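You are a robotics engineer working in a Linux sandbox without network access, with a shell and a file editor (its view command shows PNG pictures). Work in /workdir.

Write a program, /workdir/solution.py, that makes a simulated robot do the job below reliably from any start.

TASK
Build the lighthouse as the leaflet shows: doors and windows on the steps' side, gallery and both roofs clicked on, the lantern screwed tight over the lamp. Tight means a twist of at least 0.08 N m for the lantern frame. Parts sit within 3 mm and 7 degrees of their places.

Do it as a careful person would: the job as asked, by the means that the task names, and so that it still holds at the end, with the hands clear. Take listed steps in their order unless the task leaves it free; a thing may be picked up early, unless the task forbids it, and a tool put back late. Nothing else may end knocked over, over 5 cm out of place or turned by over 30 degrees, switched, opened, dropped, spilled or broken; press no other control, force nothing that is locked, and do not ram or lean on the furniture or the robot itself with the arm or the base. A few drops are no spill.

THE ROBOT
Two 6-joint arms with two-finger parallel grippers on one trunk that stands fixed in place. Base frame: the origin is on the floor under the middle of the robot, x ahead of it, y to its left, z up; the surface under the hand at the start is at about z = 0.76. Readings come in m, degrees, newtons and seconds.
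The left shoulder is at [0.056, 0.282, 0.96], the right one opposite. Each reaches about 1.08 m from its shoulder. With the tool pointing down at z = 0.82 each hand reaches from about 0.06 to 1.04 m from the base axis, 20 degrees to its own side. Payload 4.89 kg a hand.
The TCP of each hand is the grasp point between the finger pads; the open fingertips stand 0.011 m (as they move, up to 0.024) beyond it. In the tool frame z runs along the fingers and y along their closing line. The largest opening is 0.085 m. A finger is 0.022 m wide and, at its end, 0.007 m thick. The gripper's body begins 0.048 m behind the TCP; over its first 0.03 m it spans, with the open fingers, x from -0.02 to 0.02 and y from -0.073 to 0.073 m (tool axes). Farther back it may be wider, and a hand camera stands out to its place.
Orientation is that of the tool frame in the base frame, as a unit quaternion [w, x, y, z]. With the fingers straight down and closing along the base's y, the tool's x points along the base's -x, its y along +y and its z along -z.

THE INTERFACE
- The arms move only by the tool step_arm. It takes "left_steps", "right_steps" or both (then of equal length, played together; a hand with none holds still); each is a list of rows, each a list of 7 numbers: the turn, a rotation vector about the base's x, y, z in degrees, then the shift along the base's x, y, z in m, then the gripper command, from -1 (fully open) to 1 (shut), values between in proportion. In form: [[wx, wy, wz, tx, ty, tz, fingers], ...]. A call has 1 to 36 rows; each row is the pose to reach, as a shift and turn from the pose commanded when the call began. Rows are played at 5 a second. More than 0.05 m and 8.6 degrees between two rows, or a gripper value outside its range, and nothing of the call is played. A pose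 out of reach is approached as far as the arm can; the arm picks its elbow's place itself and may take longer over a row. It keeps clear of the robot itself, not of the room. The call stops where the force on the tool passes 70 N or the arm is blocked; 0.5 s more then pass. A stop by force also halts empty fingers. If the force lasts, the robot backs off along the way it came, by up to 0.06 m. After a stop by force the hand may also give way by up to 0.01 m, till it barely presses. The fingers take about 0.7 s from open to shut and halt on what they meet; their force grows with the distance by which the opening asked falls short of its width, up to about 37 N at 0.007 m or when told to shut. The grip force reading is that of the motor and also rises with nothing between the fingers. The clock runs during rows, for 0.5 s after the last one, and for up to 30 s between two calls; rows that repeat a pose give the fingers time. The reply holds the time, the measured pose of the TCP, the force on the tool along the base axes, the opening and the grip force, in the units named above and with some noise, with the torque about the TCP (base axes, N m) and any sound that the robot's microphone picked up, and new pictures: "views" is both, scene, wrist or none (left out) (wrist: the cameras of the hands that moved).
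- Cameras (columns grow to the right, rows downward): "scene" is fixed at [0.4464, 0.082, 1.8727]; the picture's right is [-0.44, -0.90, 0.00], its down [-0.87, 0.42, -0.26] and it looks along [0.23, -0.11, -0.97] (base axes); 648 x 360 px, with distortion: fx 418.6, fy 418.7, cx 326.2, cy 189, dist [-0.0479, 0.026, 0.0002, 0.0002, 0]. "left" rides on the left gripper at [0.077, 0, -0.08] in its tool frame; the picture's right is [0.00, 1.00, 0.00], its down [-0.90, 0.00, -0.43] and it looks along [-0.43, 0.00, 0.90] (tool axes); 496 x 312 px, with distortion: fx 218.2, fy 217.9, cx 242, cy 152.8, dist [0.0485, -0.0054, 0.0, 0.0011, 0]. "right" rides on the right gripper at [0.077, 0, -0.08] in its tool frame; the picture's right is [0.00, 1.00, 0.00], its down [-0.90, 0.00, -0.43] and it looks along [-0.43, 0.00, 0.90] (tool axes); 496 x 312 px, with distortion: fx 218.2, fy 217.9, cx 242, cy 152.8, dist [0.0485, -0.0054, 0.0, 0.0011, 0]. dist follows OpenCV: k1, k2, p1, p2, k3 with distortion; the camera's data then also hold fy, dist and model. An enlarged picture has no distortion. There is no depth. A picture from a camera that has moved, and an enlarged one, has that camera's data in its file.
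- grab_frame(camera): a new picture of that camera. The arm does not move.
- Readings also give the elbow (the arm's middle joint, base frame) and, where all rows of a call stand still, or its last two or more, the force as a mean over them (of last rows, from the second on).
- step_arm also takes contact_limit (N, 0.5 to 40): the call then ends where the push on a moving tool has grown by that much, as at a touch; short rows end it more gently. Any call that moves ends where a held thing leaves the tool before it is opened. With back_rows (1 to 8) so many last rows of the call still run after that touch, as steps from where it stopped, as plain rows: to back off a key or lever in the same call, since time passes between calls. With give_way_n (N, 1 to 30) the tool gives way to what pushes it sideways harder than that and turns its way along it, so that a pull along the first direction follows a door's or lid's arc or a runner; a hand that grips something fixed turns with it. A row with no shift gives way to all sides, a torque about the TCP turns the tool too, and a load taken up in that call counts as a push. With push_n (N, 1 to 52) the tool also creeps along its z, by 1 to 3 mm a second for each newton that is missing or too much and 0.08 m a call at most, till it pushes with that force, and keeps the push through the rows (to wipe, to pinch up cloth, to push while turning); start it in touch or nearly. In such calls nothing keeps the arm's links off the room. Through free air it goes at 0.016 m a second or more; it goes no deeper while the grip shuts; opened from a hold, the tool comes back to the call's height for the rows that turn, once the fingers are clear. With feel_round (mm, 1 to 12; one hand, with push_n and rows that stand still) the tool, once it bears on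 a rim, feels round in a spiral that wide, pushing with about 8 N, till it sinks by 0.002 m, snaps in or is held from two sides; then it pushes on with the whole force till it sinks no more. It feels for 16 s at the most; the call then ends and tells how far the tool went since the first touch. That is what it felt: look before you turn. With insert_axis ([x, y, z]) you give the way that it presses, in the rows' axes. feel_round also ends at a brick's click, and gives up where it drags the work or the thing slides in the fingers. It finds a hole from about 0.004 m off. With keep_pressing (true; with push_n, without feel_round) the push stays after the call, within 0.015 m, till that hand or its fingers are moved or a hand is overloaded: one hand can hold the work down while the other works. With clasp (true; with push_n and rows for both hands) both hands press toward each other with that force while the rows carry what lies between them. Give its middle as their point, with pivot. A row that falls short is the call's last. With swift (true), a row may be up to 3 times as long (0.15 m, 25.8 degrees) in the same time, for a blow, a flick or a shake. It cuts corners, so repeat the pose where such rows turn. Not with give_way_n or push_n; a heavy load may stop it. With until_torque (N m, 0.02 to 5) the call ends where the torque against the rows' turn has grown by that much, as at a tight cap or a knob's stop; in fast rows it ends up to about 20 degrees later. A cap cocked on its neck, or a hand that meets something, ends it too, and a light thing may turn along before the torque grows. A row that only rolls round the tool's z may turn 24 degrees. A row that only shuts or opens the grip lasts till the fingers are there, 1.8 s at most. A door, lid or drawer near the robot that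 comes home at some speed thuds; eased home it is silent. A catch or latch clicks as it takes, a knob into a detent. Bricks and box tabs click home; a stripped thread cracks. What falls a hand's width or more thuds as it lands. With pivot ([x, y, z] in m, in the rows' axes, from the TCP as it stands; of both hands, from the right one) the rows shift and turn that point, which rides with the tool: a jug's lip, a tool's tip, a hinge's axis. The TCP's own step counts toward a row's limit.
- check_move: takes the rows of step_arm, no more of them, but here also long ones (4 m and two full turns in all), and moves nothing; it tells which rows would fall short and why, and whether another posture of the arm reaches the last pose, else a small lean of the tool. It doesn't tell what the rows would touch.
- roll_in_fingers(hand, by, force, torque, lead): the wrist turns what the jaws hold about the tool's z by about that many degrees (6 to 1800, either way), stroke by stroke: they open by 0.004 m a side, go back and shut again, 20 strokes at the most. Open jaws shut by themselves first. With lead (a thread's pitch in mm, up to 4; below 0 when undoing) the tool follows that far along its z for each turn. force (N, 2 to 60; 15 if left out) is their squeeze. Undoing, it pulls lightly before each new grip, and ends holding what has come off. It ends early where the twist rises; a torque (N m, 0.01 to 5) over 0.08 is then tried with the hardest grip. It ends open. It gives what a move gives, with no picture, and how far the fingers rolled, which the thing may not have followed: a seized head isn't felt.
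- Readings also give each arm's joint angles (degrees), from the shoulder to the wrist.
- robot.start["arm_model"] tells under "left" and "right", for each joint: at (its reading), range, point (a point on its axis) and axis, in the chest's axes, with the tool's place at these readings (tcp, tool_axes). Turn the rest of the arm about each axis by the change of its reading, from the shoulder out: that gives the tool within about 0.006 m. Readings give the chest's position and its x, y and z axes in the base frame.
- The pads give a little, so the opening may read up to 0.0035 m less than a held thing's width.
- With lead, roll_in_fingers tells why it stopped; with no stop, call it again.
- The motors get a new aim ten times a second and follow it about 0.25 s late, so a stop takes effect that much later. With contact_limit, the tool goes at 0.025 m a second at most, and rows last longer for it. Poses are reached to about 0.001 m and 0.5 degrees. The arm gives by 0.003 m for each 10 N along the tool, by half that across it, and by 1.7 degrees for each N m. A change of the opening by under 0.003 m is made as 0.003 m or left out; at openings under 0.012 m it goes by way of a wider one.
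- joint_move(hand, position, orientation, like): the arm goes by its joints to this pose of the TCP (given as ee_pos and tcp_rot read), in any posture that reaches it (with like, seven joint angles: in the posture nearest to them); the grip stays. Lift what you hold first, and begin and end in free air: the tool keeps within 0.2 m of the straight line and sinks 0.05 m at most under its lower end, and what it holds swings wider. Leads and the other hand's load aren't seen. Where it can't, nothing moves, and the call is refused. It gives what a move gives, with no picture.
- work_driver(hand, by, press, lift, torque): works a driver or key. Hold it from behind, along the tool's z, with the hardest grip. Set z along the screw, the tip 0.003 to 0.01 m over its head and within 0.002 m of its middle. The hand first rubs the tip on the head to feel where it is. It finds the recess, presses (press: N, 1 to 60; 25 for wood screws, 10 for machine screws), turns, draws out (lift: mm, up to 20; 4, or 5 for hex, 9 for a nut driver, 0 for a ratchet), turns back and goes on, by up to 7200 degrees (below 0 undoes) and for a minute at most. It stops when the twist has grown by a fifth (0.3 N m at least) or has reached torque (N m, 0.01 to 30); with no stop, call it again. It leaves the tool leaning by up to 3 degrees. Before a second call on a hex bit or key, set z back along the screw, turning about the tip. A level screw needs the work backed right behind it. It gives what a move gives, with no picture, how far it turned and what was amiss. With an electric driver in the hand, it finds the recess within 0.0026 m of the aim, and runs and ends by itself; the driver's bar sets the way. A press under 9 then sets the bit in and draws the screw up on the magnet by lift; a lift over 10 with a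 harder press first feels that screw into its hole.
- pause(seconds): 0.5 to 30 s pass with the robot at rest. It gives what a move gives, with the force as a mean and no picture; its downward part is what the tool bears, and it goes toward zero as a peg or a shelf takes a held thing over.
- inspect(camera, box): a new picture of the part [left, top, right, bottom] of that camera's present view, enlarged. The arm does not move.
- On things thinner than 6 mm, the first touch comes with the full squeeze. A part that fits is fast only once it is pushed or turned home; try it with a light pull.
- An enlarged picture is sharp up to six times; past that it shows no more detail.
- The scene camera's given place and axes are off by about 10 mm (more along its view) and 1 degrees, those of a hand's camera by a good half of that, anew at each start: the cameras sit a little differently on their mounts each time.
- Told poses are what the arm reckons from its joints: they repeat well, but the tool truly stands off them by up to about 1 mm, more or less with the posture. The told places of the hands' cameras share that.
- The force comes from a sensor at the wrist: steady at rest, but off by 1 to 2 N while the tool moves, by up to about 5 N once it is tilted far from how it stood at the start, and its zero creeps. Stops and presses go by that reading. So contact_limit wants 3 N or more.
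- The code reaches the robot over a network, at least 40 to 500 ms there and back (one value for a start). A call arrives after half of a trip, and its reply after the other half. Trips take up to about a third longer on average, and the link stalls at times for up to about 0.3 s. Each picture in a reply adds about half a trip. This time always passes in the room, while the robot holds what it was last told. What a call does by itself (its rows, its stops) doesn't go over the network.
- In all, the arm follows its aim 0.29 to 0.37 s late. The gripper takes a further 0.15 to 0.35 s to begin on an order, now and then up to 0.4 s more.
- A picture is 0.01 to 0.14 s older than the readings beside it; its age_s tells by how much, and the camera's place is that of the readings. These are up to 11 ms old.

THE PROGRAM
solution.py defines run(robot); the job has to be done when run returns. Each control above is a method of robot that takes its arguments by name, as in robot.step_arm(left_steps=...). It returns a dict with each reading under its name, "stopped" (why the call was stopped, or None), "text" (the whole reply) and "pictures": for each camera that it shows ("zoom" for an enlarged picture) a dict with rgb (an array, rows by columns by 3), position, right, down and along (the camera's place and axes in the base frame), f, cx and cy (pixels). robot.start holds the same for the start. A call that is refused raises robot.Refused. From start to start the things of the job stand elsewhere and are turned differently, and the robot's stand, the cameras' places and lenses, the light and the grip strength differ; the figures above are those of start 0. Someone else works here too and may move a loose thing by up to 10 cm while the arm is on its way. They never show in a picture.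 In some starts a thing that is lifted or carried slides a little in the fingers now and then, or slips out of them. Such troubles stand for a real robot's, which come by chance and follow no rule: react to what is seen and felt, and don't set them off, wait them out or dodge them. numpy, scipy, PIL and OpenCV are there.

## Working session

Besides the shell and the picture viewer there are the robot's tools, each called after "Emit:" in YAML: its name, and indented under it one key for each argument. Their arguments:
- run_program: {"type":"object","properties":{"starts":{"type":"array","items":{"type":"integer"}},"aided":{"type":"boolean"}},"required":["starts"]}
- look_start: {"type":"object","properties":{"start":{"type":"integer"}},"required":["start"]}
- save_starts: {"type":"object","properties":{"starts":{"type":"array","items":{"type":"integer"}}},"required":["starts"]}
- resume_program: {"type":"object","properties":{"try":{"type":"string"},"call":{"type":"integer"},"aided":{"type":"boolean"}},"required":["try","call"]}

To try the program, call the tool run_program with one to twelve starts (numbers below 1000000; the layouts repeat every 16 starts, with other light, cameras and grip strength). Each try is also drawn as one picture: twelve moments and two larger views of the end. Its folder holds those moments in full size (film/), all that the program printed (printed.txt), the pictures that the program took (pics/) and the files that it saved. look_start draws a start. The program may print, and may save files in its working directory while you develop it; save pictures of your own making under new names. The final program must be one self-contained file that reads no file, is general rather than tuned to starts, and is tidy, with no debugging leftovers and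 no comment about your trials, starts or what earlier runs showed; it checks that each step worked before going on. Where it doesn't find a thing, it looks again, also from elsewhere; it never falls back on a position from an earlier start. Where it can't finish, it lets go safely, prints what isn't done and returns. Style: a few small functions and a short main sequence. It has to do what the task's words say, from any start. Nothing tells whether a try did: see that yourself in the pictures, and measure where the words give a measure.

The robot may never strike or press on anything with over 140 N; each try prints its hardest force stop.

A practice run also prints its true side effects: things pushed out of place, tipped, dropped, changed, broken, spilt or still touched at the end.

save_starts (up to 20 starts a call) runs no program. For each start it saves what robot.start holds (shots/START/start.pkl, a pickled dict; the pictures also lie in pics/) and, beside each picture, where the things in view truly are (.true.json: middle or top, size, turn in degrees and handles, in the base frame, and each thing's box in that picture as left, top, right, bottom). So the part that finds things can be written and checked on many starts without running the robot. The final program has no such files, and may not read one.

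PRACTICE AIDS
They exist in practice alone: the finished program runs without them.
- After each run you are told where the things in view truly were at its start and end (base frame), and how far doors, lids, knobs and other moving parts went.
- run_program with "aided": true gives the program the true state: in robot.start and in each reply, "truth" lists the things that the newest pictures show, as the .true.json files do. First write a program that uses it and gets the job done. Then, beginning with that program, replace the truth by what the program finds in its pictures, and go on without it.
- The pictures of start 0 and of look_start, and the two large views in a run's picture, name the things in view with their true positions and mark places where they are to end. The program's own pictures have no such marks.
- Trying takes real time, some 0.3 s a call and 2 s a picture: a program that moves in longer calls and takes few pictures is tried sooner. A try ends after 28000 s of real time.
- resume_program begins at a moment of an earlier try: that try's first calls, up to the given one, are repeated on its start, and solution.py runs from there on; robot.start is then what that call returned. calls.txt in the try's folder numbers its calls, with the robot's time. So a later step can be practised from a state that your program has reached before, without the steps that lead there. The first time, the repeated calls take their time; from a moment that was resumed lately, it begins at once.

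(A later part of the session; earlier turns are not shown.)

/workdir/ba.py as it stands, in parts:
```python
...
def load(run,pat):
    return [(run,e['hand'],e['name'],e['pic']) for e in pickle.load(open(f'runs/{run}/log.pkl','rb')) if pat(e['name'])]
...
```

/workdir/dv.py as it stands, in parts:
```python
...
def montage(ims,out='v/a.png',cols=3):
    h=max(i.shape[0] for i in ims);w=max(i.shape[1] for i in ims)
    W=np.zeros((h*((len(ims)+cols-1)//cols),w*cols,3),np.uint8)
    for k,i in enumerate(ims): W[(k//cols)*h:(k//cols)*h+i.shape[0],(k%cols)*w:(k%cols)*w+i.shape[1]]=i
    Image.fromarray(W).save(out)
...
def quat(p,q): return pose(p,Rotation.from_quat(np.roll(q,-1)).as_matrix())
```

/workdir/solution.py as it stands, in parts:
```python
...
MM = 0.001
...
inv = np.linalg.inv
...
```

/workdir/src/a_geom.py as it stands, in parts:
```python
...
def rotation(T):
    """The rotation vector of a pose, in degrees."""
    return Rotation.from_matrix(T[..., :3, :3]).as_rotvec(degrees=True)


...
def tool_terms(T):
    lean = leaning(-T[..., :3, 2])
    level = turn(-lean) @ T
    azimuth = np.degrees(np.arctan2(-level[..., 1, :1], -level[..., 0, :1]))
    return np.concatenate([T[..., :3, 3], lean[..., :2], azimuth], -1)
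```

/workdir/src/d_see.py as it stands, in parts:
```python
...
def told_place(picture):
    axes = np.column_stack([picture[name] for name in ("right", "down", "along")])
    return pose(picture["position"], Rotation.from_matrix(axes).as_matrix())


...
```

View /workdir/v/a.png

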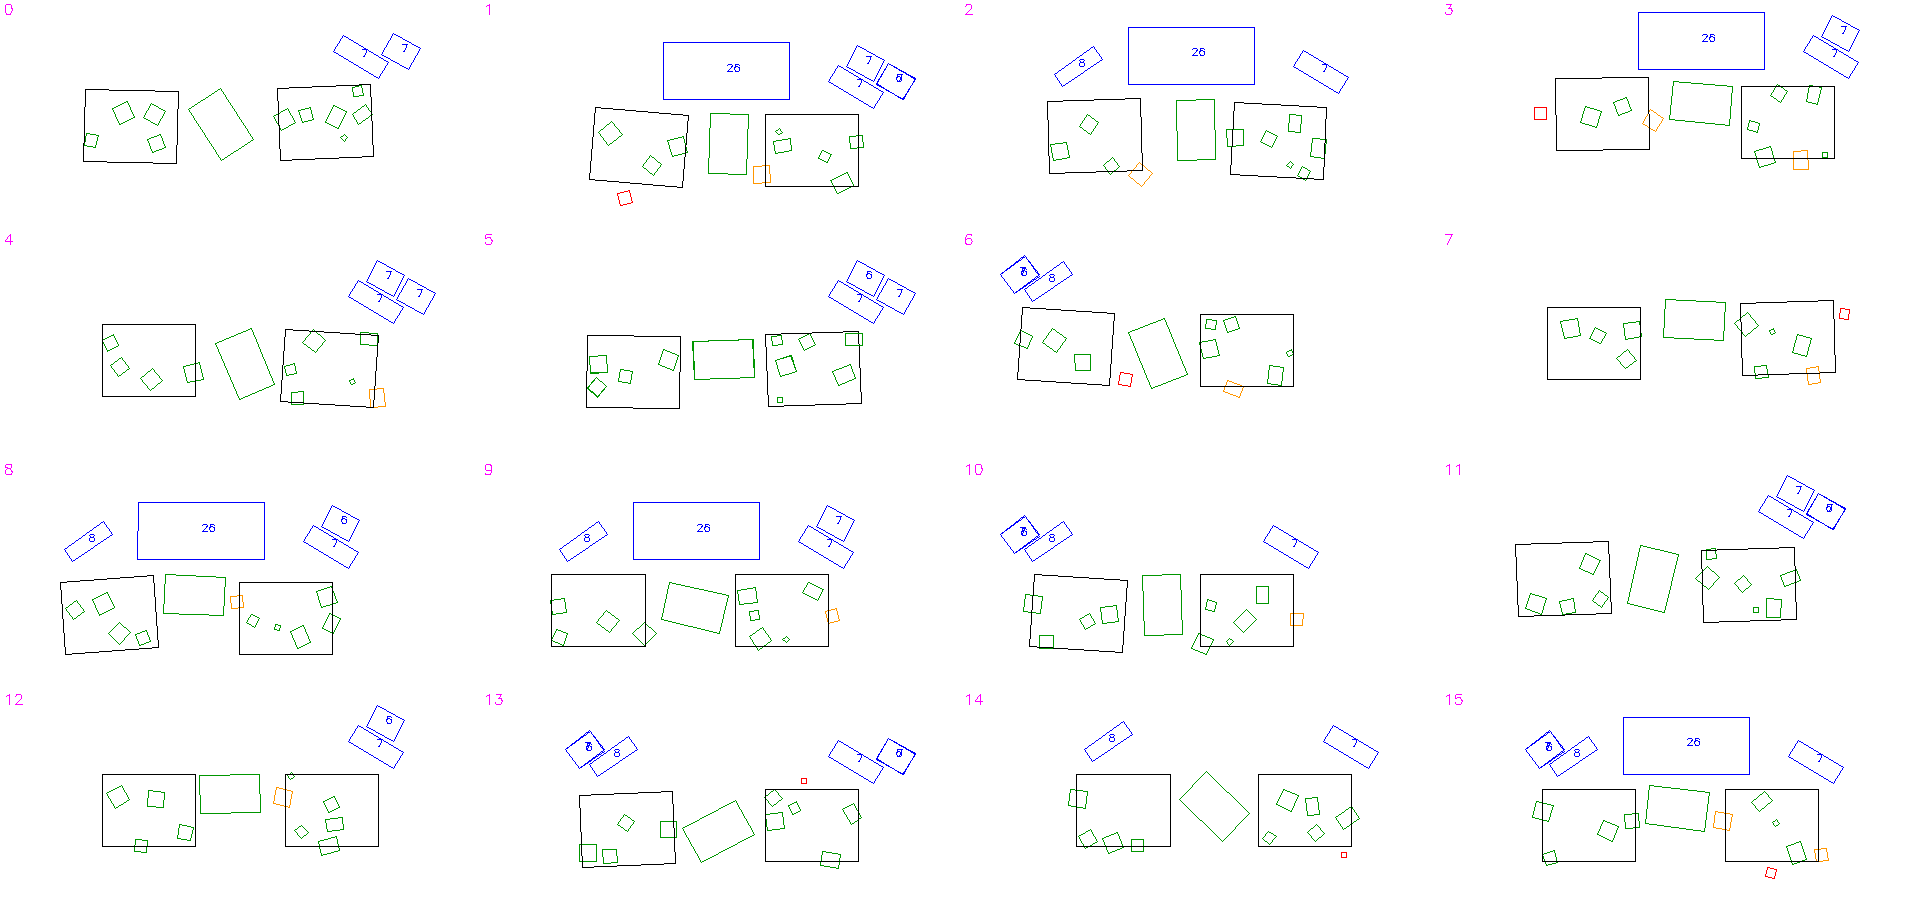

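```bash
cd /workdir && cat > t0.py <<'EOF'
exec(open('dv.py').read())
M=pickle.load(open('mounts.pkl','rb')); print({k:(v[:3,3]/MM,rotation(v)) if hasattr(v,'shape') and v.shape==(4,4) else v for k,v in M.items()})
for run in ('005_start0','005_start16'):
    L=pickle.load(open(f'runs/{run}/log.pkl','rb'))
    print([ (l['name'],l['hand'][0]) for l in L])
    for l in L[:12]:
        E=inv(quat(l['p'],l['q']))@told_place(l['pic']); print(l['name'],E[:3,3]/MM,rotation(E),l['pic']['f'],l['pic']['cx'],l['pic']['cy'],l['pic']['rgb'].shape,tool_terms(quat(l['p'],l['q'])))
print(L[0]['pic'].keys())
montage([l['pic']['rgb'][::2,::2] for l in L],cols=8)
EOF
python t0.py; cat runs/007_start0/printed.txt | grep -i -E "heard|left the|stop" | head
```

```text
{('005_start0', 'right'): (array([-4.5 ,  6.01,  2.19]), array([-0.2 ,  0.63,  0.14])), ('005_start0', 'left'): (array([ 2.21, -1.75,  0.19]), array([ 0.21,  0.01, -0.29])), ('005_start16', 'right'): (array([ 2.89, -3.12,  2.11]), array([ 0.18,  0.3 , -0.16])), ('005_start16', 'left'): (array([0.58, 0.61, 2.02]), array([-0.05,  0.56,  0.78])), ('003_start0', 'left'): (array([ 2.21, -1.75,  0.19]), array([ 0.21,  0.01, -0.29])), ('006_start0', 'left'): (array([ 2.21, -1.75,  0.19]), array([ 0.21,  0.01, -0.29])), ('003_start0', 'right'): (array([-4.5 ,  6.01,  2.19]), array([-0.2 ,  0.63,  0.14])), ('006_start0', 'right'): (array([-4.5 ,  6.01,  2.19]), array([-0.2 ,  0.63,  0.14]))}
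[('right_rock_0', 'r'), ('right_rock_1', 'r'), ('right_rock_2', 'r'), ('right_rock_3', 'r'), ('right_rock_4', 'r'), ('right_rock_5', 'r'), ('right_rock_6', 'r'), ('right_rock_7', 'r'), ('right_rock_8', 'r'), ('right_wide', 'r'), ('right_finger1', 'r'), ('right_finger-1', 'r'), ('right_gallery_0', 'r'), ('right_gallery_1', 'r'), ('right_gallery_2', 'r'), ('right_pointed_lantern_roof_0', 'r'), ('right_pointed_lantern_roof_1', 'r'), ('right_pointed_lantern_roof_2', 'r'), ('right_cottage_roof_0', 'r'), ('right_cottage_roof_1', 'r'), ('right_cottage_roof_2', 'r'), ('right_little_lamp_0', 'r'), ('right_little_lamp_1', 'r'), ('right_little_lamp_2', 'r'), ('right_cottage_0', 'r'), ('right_cottage_1', 'r'), ('right_cottage_2', 'r'), ('right_lantern_frame_0', 'r'), ('right_lantern_frame_1', 'r'), ('right_lantern_frame_2', 'r'), ('left_rock_0', 'l'), ('left_rock_1', 'l'), ('left_rock_2', 'l'), ('left_rock_3', 'l'), ('left_rock_4', 'l'), ('left_rock_5', 'l'), ('left_rock_6', 'l'), ('left_rock_7', 'l'), ('left_rock_8', 'l'), ('left_wide', 'l'), ('left_finger1', 'l'), ('left_finger-1', 'l'), ('left_brick_plinth_0', 'l'), ('left_brick_plinth_1', 'l'), ('left_brick_plinth_2', 'l'), ('left_wide_tower_drum_0', 'l'), ('left_wide_tower_drum_1', 'l'), ('left_wide_tower_drum_2', 'l'), ('left_middle_tower_drum_0', 'l'), ('left_middle_tower_drum_1', 'l'), ('left_middle_tower_drum_2', 'l'), ('left_narrow_tower_drum_0', 'l'), ('left_narrow_tower_drum_1', 'l'), ('left_narrow_tower_drum_2', 'l')]
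right_rock_0 [ 77.3  -0.3 -80.6] [-19.9  -19.92  88.34] 464.9 250.4 198.3 (312, 496, 3) [ 0.7   0.06  0.91  0.   -0.   -0.  ]
right_rock_1 [ 76.97   0.24 -80.39] [-20.   -19.84  88.34] 468.3 248.3 199.6 (312, 496, 3) [ 0.7   0.06  0.91  0.09  0.07 70.05]
right_rock_2 [ 76.23   0.16 -80.59] [-20.08 -19.98  88.39] 465.2 250.4 200.4 (312, 496, 3) [  0.7    0.06   0.91  -0.07   0.15 140.12]
right_rock_3 [ 76.82   0.1  -80.59] [-19.95 -19.82  88.33] 465.2 250.4 200.4 (312, 496, 3) [ 0.68  0.01  0.9  23.32 -8.82 69.72]
right_rock_4 [ 77.14  -0.28 -80.58] [-19.93 -19.87  88.36] 461.9 248.3 201.2 (312, 496, 3) [  0.65   0.06   0.9    0.12 -25.18  -0.  ]
right_rock_5 [ 77.55  -0.6  -80.11] [-19.89 -19.9   88.35] 458.9 248.3 197.7 (312, 496, 3) [ 0.74  0.06  0.9   0.   18.06 -0.  ]
right_rock_6 [ 77.19  -0.41 -80.31] [-19.88 -19.94  88.3 ] 465.2 248.3 200.4 (312, 496, 3) [  0.68   0.11   0.9  -23.47  -8.4  -69.82]
right_rock_7 [ 77.16  -0.45 -80.48] [-19.93 -19.97  88.25] 464.9 251.3 198.3 (312, 496, 3) [  0.7    0.06   0.91   0.06  -0.32 -70.05]
right_rock_8 [ 76.31  -0.24 -80.81] [-19.95 -20.1   88.24] 464.9 248.3 198.3 (312, 496, 3) [   0.7     0.06    0.91    0.08   -0.22 -140.12]
right_wide [ 77.28   0.07 -80.41] [-19.95 -19.93  88.45] 218.2 242.0 152.8 (312, 496, 3) [ 0.7   0.06  0.98 -0.34 -0.23  0.11]
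right_finger1 [ 77.28   0.07 -80.51] [-19.95 -19.93  88.45] 509.2 6.3 -47.6 (312, 496, 3) [ 0.7   0.06  0.98 -0.34 -0.23  0.11]
right_finger-1 [ 77.38   0.07 -80.41] [-19.95 -19.93  88.45] 509.4 493.2 -47.8 (312, 496, 3) [ 0.7   0.06  0.98 -0.34 -0.23  0.11]
[('right_rock_0', 'r'), ('right_rock_1', 'r'), ('right_rock_2', 'r'), ('right_rock_3', 'r'), ('right_rock_4', 'r'), ('right_rock_5', 'r'), ('right_rock_6', 'r'), ('right_rock_7', 'r'), ('right_rock_8', 'r'), ('right_wide', 'r'), ('right_finger1', 'r'), ('right_finger-1', 'r'), ('right_gallery_0', 'r'), ('right_gallery_1', 'r'), ('right_gallery_2', 'r'), ('right_pointed_lantern_roof_0', 'r'), ('right_pointed_lantern_roof_1', 'r'), ('right_pointed_lantern_roof_2', 'r'), ('right_cottage_roof_0', 'r'), ('right_cottage_roof_1', 'r'), ('right_cottage_roof_2', 'r'), ('right_little_lamp_0', 'r'), ('right_little_lamp_1', 'r'), ('right_little_lamp_2', 'r'), ('right_cottage_0', 'r'), ('right_cottage_1', 'r'), ('right_cottage_2', 'r'), ('right_lantern_frame_0', 'r'), ('right_lantern_frame_1', 'r'), ('right_lantern_frame_2', 'r'), ('left_rock_0', 'l'), ('left_rock_1', 'l'), ('left_rock_2', 'l'), ('left_rock_3', 'l'), ('left_rock_4', 'l'), ('left_rock_5', 'l'), ('left_rock_6', 'l'), ('left_rock_7', 'l'), ('left_rock_8', 'l'), ('left_wide', 'l'), ('left_finger1', 'l'), ('left_finger-1', 'l'), ('left_brick_plinth_0', 'l'), ('left_brick_plinth_1', 'l'), ('left_brick_plinth_2', 'l'), ('left_wide_tower_drum_0', 'l'), ('left_wide_tower_drum_1', 'l'), ('left_wide_tower_drum_2', 'l'), ('left_middle_tower_drum_0', 'l'), ('left_middle_tower_drum_1', 'l'), ('left_middle_tower_drum_2', 'l'), ('left_narrow_tower_drum_0', 'l'), ('left_narrow_tower_drum_1', 'l'), ('left_narrow_tower_drum_2', 'l')]
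right_rock_0 [ 76.86   0.4  -80.55] [-20.01 -20.08  88.5 ] 464.9 250.4 198.3 (312, 496, 3) [ 0.7   0.06  0.91  0.    0.11 -0.  ]
right_rock_1 [ 76.43  -0.18 -80.36] [-20.   -20.03  88.4 ] 464.9 250.4 198.3 (312, 496, 3) [ 0.7   0.06  0.91  0.03  0.16 69.96]
right_rock_2 [ 76.78  -0.52 -80.55] [-19.98 -19.98  88.52] 465.2 248.3 200.4 (312, 496, 3) [  0.7    0.06   0.91   0.25   0.03 140.01]
right_rock_3 [ 76.18   0.13 -80.18] [-20.02 -20.02  88.46] 464.9 248.3 198.3 (312, 496, 3) [ 0.68  0.01  0.9  23.42 -8.69 69.98]
right_rock_4 [ 76.45   0.47 -80.36] [-19.9  -19.94  88.46] 465.2 249.3 200.4 (312, 496, 3) [  0.65   0.06   0.9    0.05 -25.07   0.23]
right_rock_5 [ 76.95   0.35 -79.88] [-19.8  -19.96  88.5 ] 461.9 251.4 201.2 (312, 496, 3) [ 0.74  0.06  0.9   0.35 18.06  0.  ]
right_rock_6 [ 76.9    0.52 -80.65] [-19.84 -20.04  88.4 ] 464.9 246.3 198.3 (312, 496, 3) [  0.68   0.11   0.9  -23.46  -8.63 -70.31]
right_rock_7 [ 77.51   0.61 -80.42] [-19.96 -20.04  88.52] 464.9 249.3 198.3 (312, 496, 3) [  0.7    0.06   0.91   0.2    0.28 -69.64]
right_rock_8 [ 77.75  -0.21 -80.35] [-20.1  -20.09  88.42] 468.3 249.3 199.6 (312, 496, 3) [   0.7     0.06    0.91   -0.11   -0.04 -140.38]
right_wide [ 76.58   0.53 -80.41] [-20.01 -19.99  88.52] 218.2 242.0 152.8 (312, 496, 3) [ 0.7   0.06  0.98 -0.34 -0.23  0.23]
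right_finger1 [ 76.58   0.53 -80.41] [-20.01 -19.99  88.53] 509.2 6.3 -47.6 (312, 496, 3) [ 0.7   0.06  0.98 -0.34 -0.23  0.23]
right_finger-1 [ 76.58   0.52 -80.51] [-20.01 -19.99  88.53] 509.4 493.2 -47.8 (312, 496, 3) [ 0.7   0.06  0.98 -0.34 -0.23  0.23]
dict_keys(['position', 'right', 'down', 'along', 'f', 'cx', 'cy', 'age_s', 'rgb'])
30 touch [740.2  88.7 823.1] 33.1 [-0.4, 0.3, 1.7] [0.0, 0.02, 0.0] 0.0402 stopped in row 8 (right hand): the force on the tool changed by as much as was asked; the commanded pose now lies on the row's line, as far along as the tool got ["right joints allow a turn about the tool's z of: [180.0, -170.0]", "stopped in row 8 (right hand): the force on the tool changed by as much as was asked; the commanded pose now lies on the row's line, as far along as the tool got"]
44 lift [ 726.9 -320.   856.2] -112.8 [-0.2, 0.0, -0.1] [-0.01, -0.03, 0.0] 0.0 stopped in row 2 (right hand): the held thing left the tool; the commanded pose is now the measured one ["right joints allow a turn about the tool's z of: [60.0, -280.0]", 'stopped in row 2 (right hand): the held thing left the tool; the commanded pose is now the measured one']
51 touch [739.8  87.7 845.7] -57.0 [0.0, -0.1, 1.8] [-0.01, 0.05, 0.01] 0.0 stopped in row 9 (right hand): the force on the tool changed by as much as was asked; the commanded pose now lies on the row's line, as far along as the tool got ["right joints allow a turn about the tool's z of: [90.0, -260.0]", "stopped in row 9 (right hand): the force on the tool changed by as much as was asked; the commanded pose now lies on the row's line, as far along as the tool got"]
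72 touch [669.1  41.9 820.5] 33.0 [-0.5, 1.1, -0.5] [-0.04, -0.01, 0.01] 0.0566 stopped in row 7 (left hand): the force on the tool changed by as much as was asked; the commanded pose now lies on the row's line, as far along as the tool got ["left joints allow a turn about the tool's z of: [230.0, -120.0]", "stopped in row 7 (left hand): the force on the tool changed by as much as was asked; the commanded pose now lies on the row's line, as far along as the tool got"]
94 touch [668.6  41.8 871.3] 77.0 [-0.8, 1.6, -0.2] [-0.12, 0.03, -0.01] 0.0491 stopped in row 8 (left hand): the force on the tool changed by as much as was asked; the commanded pose now lies on the row's line, as far along as the tool got ["left joints allow a turn about the tool's z of: [270.0, -70.0]", "stopped in row 8 (left hand): the force on the tool changed by as much as was asked; the commanded pose now lies on the row's line, as far along as the tool got"]
115 touch [668.7  42.1 924.1] -84.0 [0.0, 0.4, -0.4] [-0.04, 0.05, 0.01] 0.0429 stopped in row 7 (left hand): the force on the tool changed by as much as was asked; the commanded pose now lies on the row's line, as far along as the tool got ["left joints allow a turn about the tool's z of: [110.0, -230.0]", "stopped in row 7 (left hand): the force on the tool changed by as much as was asked; the commanded pose now lies on the row's line, as far along as the tool got"]
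136 touch [668.5  41.3 966.2] 67.6 [0.0, 0.2, 0.8] [0.06, 0.07, 0.01] 0.0355 stopped in row 11 (left hand): the force on the tool changed by as much as was asked; the commanded pose now lies on the row's line, as far along as the tool got ["left joints allow a turn about the tool's z of: [260.0, -80.0]", "stopped in row 11 (left hand): the force on the tool changed by as much as was asked; the commanded pose now lies on the row's line, as far along as the tool got"]
157 touch [669.1  41.7 999.2] -0.2 [-0.3, 0.3, 1.5] [-0.09, -0.03, 0.03] 0.0542 stopped in row 10 (right hand): the force on the tool changed by as much as was asked; the commanded pose now lies on the row's line, as far along as the tool got ["right joints allow a turn about the tool's z of: [140.0, -200.0]", "stopped in row 10 (right hand): the force on the tool changed by as much as was asked; the commanded pose now lies on the row's line, as far along as the tool got"]
158 push [669.5  42.1 997.3] -0.2 [-0.8, -0.1, 24.8] [-0.19, 0.14, 0.01] 0.0542 None ["right joints allow a turn about the tool's z of: [140.0, -200.0]", 'heard: snap']
178 touch [ 668.3   41.8 1022.7] 0.3 [0.2, 0.5, 1.5] [-0.08, 0.06, -0.01] 0.0156 stopped in row 11 (right hand): the force on the tool changed by as much as was asked; the commanded pose now lies on the row's line, as far along as the tool got ["right joints allow a turn about the tool's z of: [140.0, -200.0]", "stopped in row 11 (right hand): the force on the tool changed by as much as was asked; the commanded pose now lies on the row's line, as far along as the tool got"]
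```

View /workdir/v/a.png

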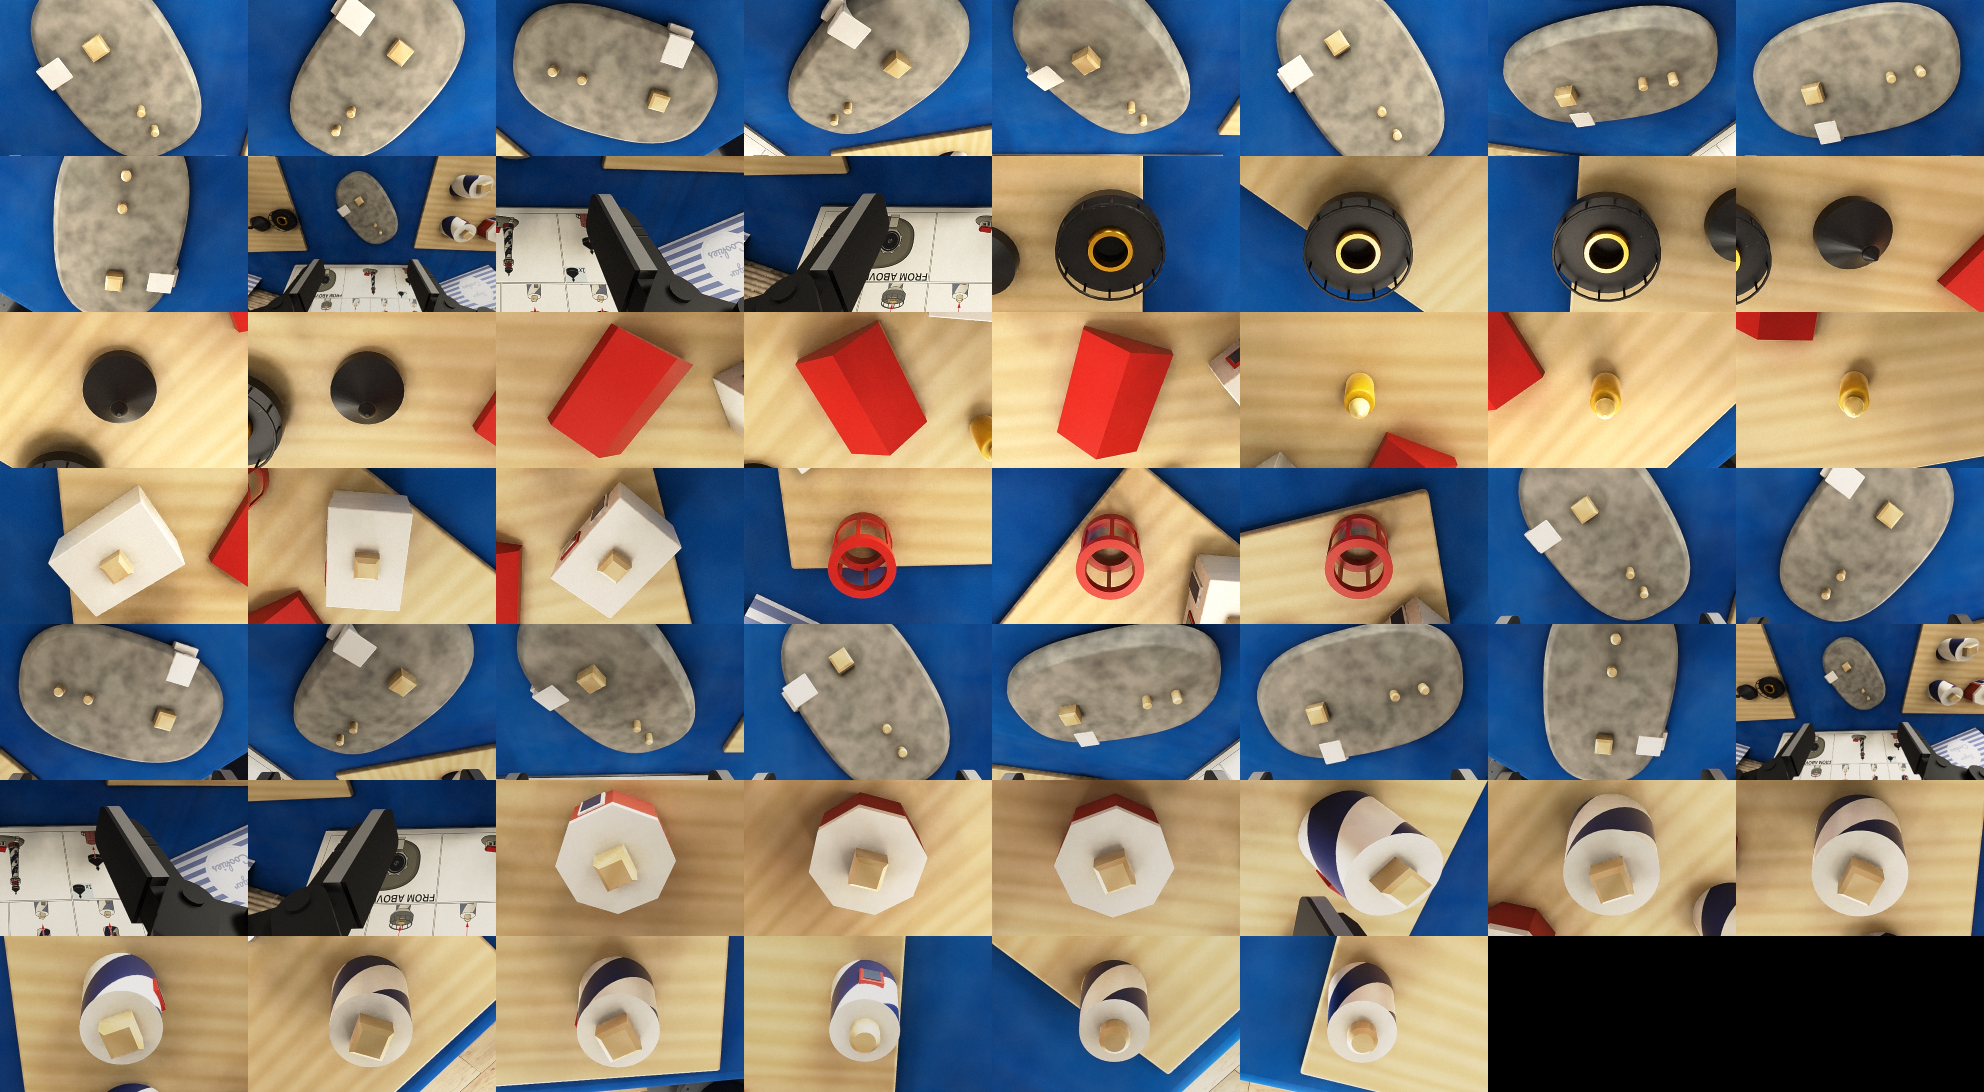

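```bash
cd /workdir && cat > t0.py <<'EOF'
exec(open('dv.py').read())
for run,sl in (('005_start0',slice(0,30)),('007_start0',slice(30,60))):
    L=pickle.load(open(f'runs/{run}/log.pkl','rb'))
    st=pickle.load(open('shots/0/start.pkl','rb'))
    E0=inv(quat(st['right_ee_pos'],st['right_tcp_rot']))@told_place(st['pictures']['right']); print(E0[:3,3]/MM,rotation(E0))
    for l in L[sl]:
        T=quat(l['p'],l['q']); C=told_place(l['pic']); T2=C@inv(E0)
        print('%-30s'%l['name'],(T2[:3,3]-T[:3,3])/MM,rotation(T2@inv(T)),tool_terms(T)*[1e3,1e3,1e3,1,1,1])
EOF
python t0.py; head -c 1500 runs/007_start0/calls.txt; cat runs/007_start0/pics/023_zoom.json
```

```text
[ 77.1   0.1 -80.5] [-19.92 -19.91  88.35]
right_rock_0                   [-0.21 -0.42  0.09] [-0.02  0.01  0.  ] [701.9  63.2 907.9   0.   -0.   -0. ]
right_rock_1                   [-0.24  0.24 -0.1 ] [0.04 0.08 0.02] [702.6   62.5  908.2    0.09   0.07  70.05]
right_rock_2                   [-0.9   0.61  0.29] [ 0.03  0.16 -0.04] [701.7   62.9  908.1   -0.07   0.15 140.12]
right_rock_3                   [-0.07  0.23  0.13] [-0.02  0.06  0.06] [682.6   12.   895.7   23.32  -8.82  69.72]
right_rock_4                   [-0.09 -0.34  0.03] [0.03 0.02 0.01] [647.5   62.6  896.1    0.12 -25.18  -0.  ]
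right_rock_5                   [-0.59 -0.72 -0.25] [-0.01  0.02 -0.  ] [742.    62.8  899.1    0.    18.06  -0.  ]
right_rock_6                   [-0.49 -0.18 -0.22] [-0.02  0.06  0.02] [683.   113.8  896.4  -23.47  -8.4  -69.82]
right_rock_7                   [-0.48 -0.17  0.04] [-0.06  0.03  0.08] [702.3   63.7  908.1    0.06  -0.32 -70.05]
right_rock_8                   [-1.04 -0.32  0.51] [-0.01  0.19  0.06] [ 702.     63.5   907.4     0.08   -0.22 -140.12]
right_wide                     [-0.14 -0.11 -0.06] [ 0.04 -0.02 -0.1 ] [701.7   62.6  978.1   -0.34  -0.23   0.11]
right_finger1                  [-0.14 -0.12  0.05] [ 0.03 -0.03 -0.11] [701.7   62.6  978.1   -0.34  -0.23   0.11]
right_finger-1                 [-0.24 -0.12 -0.06] [ 0.03 -0.02 -0.11] [701.7   62.6  978.1   -0.34  -0.23   0.11]
right_gallery_0                [-0.4   0.22  0.01] [-0.08 -0.01 -0.06] [ 718.   -148.5   867.      0.11    0.23    0.11]
right_gallery_1                [-0.84  0.54 -0.13] [ 0.03  0.11 -0.07] [ 718.1  -148.1   867.2     0.05    0.1   129.84]
right_gallery_2                [-1.1  -0.21  0.06] [-0.    0.15 -0.16] [ 717.8  -146.3   867.3    -0.12    0.11 -172.89]
right_pointed_lantern_roof_0   [-1.08  0.11  0.3 ] [-0.02  0.17  0.01] [ 717.2  -145.2   867.4    -0.32   -0.37 -172.55]
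right_pointed_lantern_roof_1   [-0.58  0.11  0.24] [ 0.12  0.09 -0.02] [ 733.9  -221.    872.      0.05    0.1   129.84]
right_pointed_lantern_roof_2   [-1.    0.12 -0.01] [ 0.01  0.17 -0.11] [ 734.6  -220.1   872.2    -0.      0.11 -179.08]
right_cottage_roof_0           [-0.9   0.04  0.11] [0.01 0.18 0.02] [ 734.   -218.7   872.     -0.46    0.34 -178.74]
right_cottage_roof_1           [-1.02  0.12  0.32] [0.04 0.2  0.01] [ 727.2  -319.4   865.7     0.     -0.    129.95]
right_cottage_roof_2           [-0.79  0.03  0.31] [ 0.02  0.12 -0.12] [ 727.5  -318.7   865.8    -0.11    0.12  172.78]
right_little_lamp_0            [-0.18 -0.45  0.04] [-0.07 -0.07 -0.01] [ 656.7  -347.4   872.1     0.11    0.34    0.23]
right_little_lamp_1            [-0.52  0.27  0.31] [ 0.02  0.21 -0.07] [ 657.3  -347.2   872.5     0.15    0.06  129.84]
right_little_lamp_2            [-0.98  0.35  0.36] [-0.01  0.12 -0.05] [ 657.   -346.    872.4     0.02    0.23  169.56]
right_cottage_0                [-0.57 -0.25  0.32] [-0.05 -0.05  0.01] [ 734.9  -407.9   872.5     0.11   -0.11   -0.11]
right_cottage_1                [-0.7   0.43  0.52] [ 0.07  0.11 -0.04] [ 735.6  -408.3   873.     -0.04   -0.36  130.2 ]
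right_cottage_2                [-0.77  0.32 -0.14] [ 0.07  0.12 -0.06] [ 735.2  -407.    874.4    -0.36   -0.07  164.94]
right_lantern_frame_0          [-0.47 -0.44  0.12] [-0.11  0.02 -0.06] [ 812.2  -393.2   871.9     0.34   -0.11    0.23]
right_lantern_frame_1          [-0.75  0.64  0.33] [ 0.09  0.11 -0.06] [ 811.5  -393.1   872.3     0.36   -0.04  129.84]
right_lantern_frame_2          [-0.72  0.17  0.12] [ 0.05  0.22 -0.06] [ 812.3  -391.1   872.5    -0.24   -0.09  167.14]
[ 77.1   0.1 -80.5] [-19.92 -19.91  88.35]
gallery_0                      [-0.19 -0.48  0.  ] [-0.02 -0.08 -0.1 ] [ 717.9  -148.4   899.8     0.23    0.      0.34]
gallery_1                      [-0.44 -0.24  0.76] [ 0.   -0.05 -0.05] [ 717.8  -147.8   865.2     0.23   -0.     -0.23]
gallery_2                      [-0.24 -0.   -0.12] [ 0.    0.01 -0.04] [ 668.     41.3  1022.8    -0.12    0.23    0.23]
gallery_3                      [-0.34 -0.23 -0.06] [-0.03 -0.04  0.03] [669.6   42.2  997.3    0.34  -0.57  -0.23]
gallery_4                      [-0.52 -0.08  0.06] [-0.   -0.07 -0.01] [ 668.9    41.7  1034.6    -0.12   -0.34   -0.23]
little_lamp_0                  [-0.88  0.03 -0.59] [-0.09 -0.08  0.  ] [ 656.8  -346.3   900.8     0.11   -0.     -0.23]
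little_lamp_1                  [0.01 0.09 0.41] [-0.06 -0.01  0.02] [ 656.5  -347.4   878.1     0.11   -0.     -0.23]
little_lamp_2                  [-0.15 -0.57  0.17] [-0.08 -0.09  0.  ] [ 668.1    42.   1050.8     0.46    0.34   -0.23]
little_lamp_3                  [-0.23 -0.31  0.06] [ 0.03  0.04 -0.05] [ 668.3    41.7  1022.7     0.12   -0.23    0.34]
little_lamp_4                  [-0.27 -0.33 -0.28] [-0.02  0.02 -0.03] [ 668.9    41.6  1071.4    -0.23   -0.12    0.34]
lantern_frame_0                [-0.01 -0.28 -0.13] [-0.01 -0.01 -0.05] [ 811.8  -393.2   900.2     0.11   -0.34   -0.11]
lantern_frame_1                [-0.38  0.11  0.02] [ 0.07 -0.1  -0.02] [ 812.3  -393.2   874.1    -0.23    0.23    0.34]
lantern_frame_2                [-0.24 -0.37 -0.14] [ 0.01 -0.01 -0.05] [ 668.7    40.7  1070.2    -0.34    0.11    0.34]
lantern_frame_3                [-0.3  -0.23  0.19] [-0.01 -0.03  0.03] [ 668.5    41.8  1029.8     0.11   -0.11   -0.23]
lantern_frame_r0               [-1.07 -0.35  0.18] [-0.1   0.21  0.  ] [ 668.1    42.3  1026.9     0.34    0.33 -119.9 ]
lantern_frame_r1               [-0.77 -0.59  0.04] [-0.05  0.09  0.04] [ 667.6    42.3  1027.3     0.58    0.45  -26.82]
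lantern_frame_4                [-0.59 -0.2  -0.17] [-0.06  0.1   0.04] [ 667.3    42.1  1076.9     0.58    0.45  -26.82]
pointed_lantern_roof_0         [-0.24 -0.32 -0.05] [-0.1  -0.07 -0.1 ] [ 733.7  -222.1   900.3     0.23   -0.12   -0.34]
pointed_lantern_roof_1         [-0.58  0.22  0.24] [ 0.04 -0.03  0.03] [ 734.1  -221.1   862.9    -0.11    0.23   -0.46]
pointed_lantern_roof_2         [-0.34 -0.1   0.95] [ 0.14  0.04 -0.17] [ 669.2    40.7  1068.5    -0.46   -0.23    0.57]
pointed_lantern_roof_3         [-0.5  -0.14 -0.13] [0.02 0.   0.04] [ 668.8    41.5  1042.3     0.46   -0.57   -0.11]
pointed_lantern_roof_4         [-0.42 -0.11  0.08] [-0.   -0.03  0.02] [ 668.6    41.3  1078.8     0.23    0.11   -0.11]
1 1.7 s step_arm
2 2.9 s step_arm
3 4.2 s step_arm
4 5.5 s step_arm
5 6.7 s step_arm
6 8.0 s step_arm
7 9.3 s step_arm
8 10.5 s step_arm
9 11.8 s step_arm
10 13.1 s step_arm
11 14.4 s step_arm
12 15.6 s step_arm
13 16.9 s step_arm
14 18.1 s step_arm
15 19.4 s step_arm
16 20.6 s step_arm
17 23.1 s step_arm
18 24.5 s step_arm
19 24.9 s inspect
20 29.5 s step_arm
21 31.0 s step_arm
22 33.5 s step_arm
23 35.0 s step_arm
24 35.4 s inspect
25 36.9 s step_arm
26 40.6 s step_arm
27 42.1 s step_arm
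28 43.3 s step_arm
29 43.8 s inspect
30 46.6 s step_arm
31 49.3 s step_arm
32 52.0 s step_arm
33 52.4 s inspect
34 54.9 s step_arm
35 56.3 s step_arm
36 56.8 s inspect
37 60.2 s step_arm
38 62.2 s step_arm
39 63.5 s step_arm
40 63.9 s inspect
41 68.3 s step_arm
42 69.8 s step_arm
43 72.1 s step_arm
44 73.4 s step_arm
45 73.8 s inspect
46 75.7 s step_arm
47 79.8 s step_arm
48 81.1 s step_arm
49 82.3 s step_arm
50 82.7 s inspect
51 85.9 s step_arm
52 88.6 s step_arm
53 91.2 s step_arm
54 91.7 s inspect
55 95.8 s step_arm
56 97.2 s step_arm
57 97.7 s inspect
58 101.1 s step_arm
59 103.3 s step_arm
60 105.2 s step_arm
61 105.7 s inspect
62 108.9 s step_arm
63 110.4 s step_arm
64 112.9 s step_arm
65 114.3 s step_arm
66 114.8 s inspect
67 116.4 s step_arm
68 120.1 s step_arm
69 121.5 s step_arm
70 122.8 s step_arm
71 123.2 s inspect
72 125.9 s step_arm
73 128.5 s step_arm
74 131.2 s step_arm
75 131.6 s inspect
76 134.2 s step_arm
77 135.7 s step_arm
78 136.2 s inspect
79 138.8 s step_arm
80 141.6{"position": [0.658, -0.4082, 0.9804], "right": [-0.0008, 1.0, 0.0001], "down": [0.9035, 0.0007, 0.4287], "along": [0.4287, 0.0005, -0.9035], "f": 716.7, "cx": 249.9, "cy": 202.4, "age_s": 0.043}
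```

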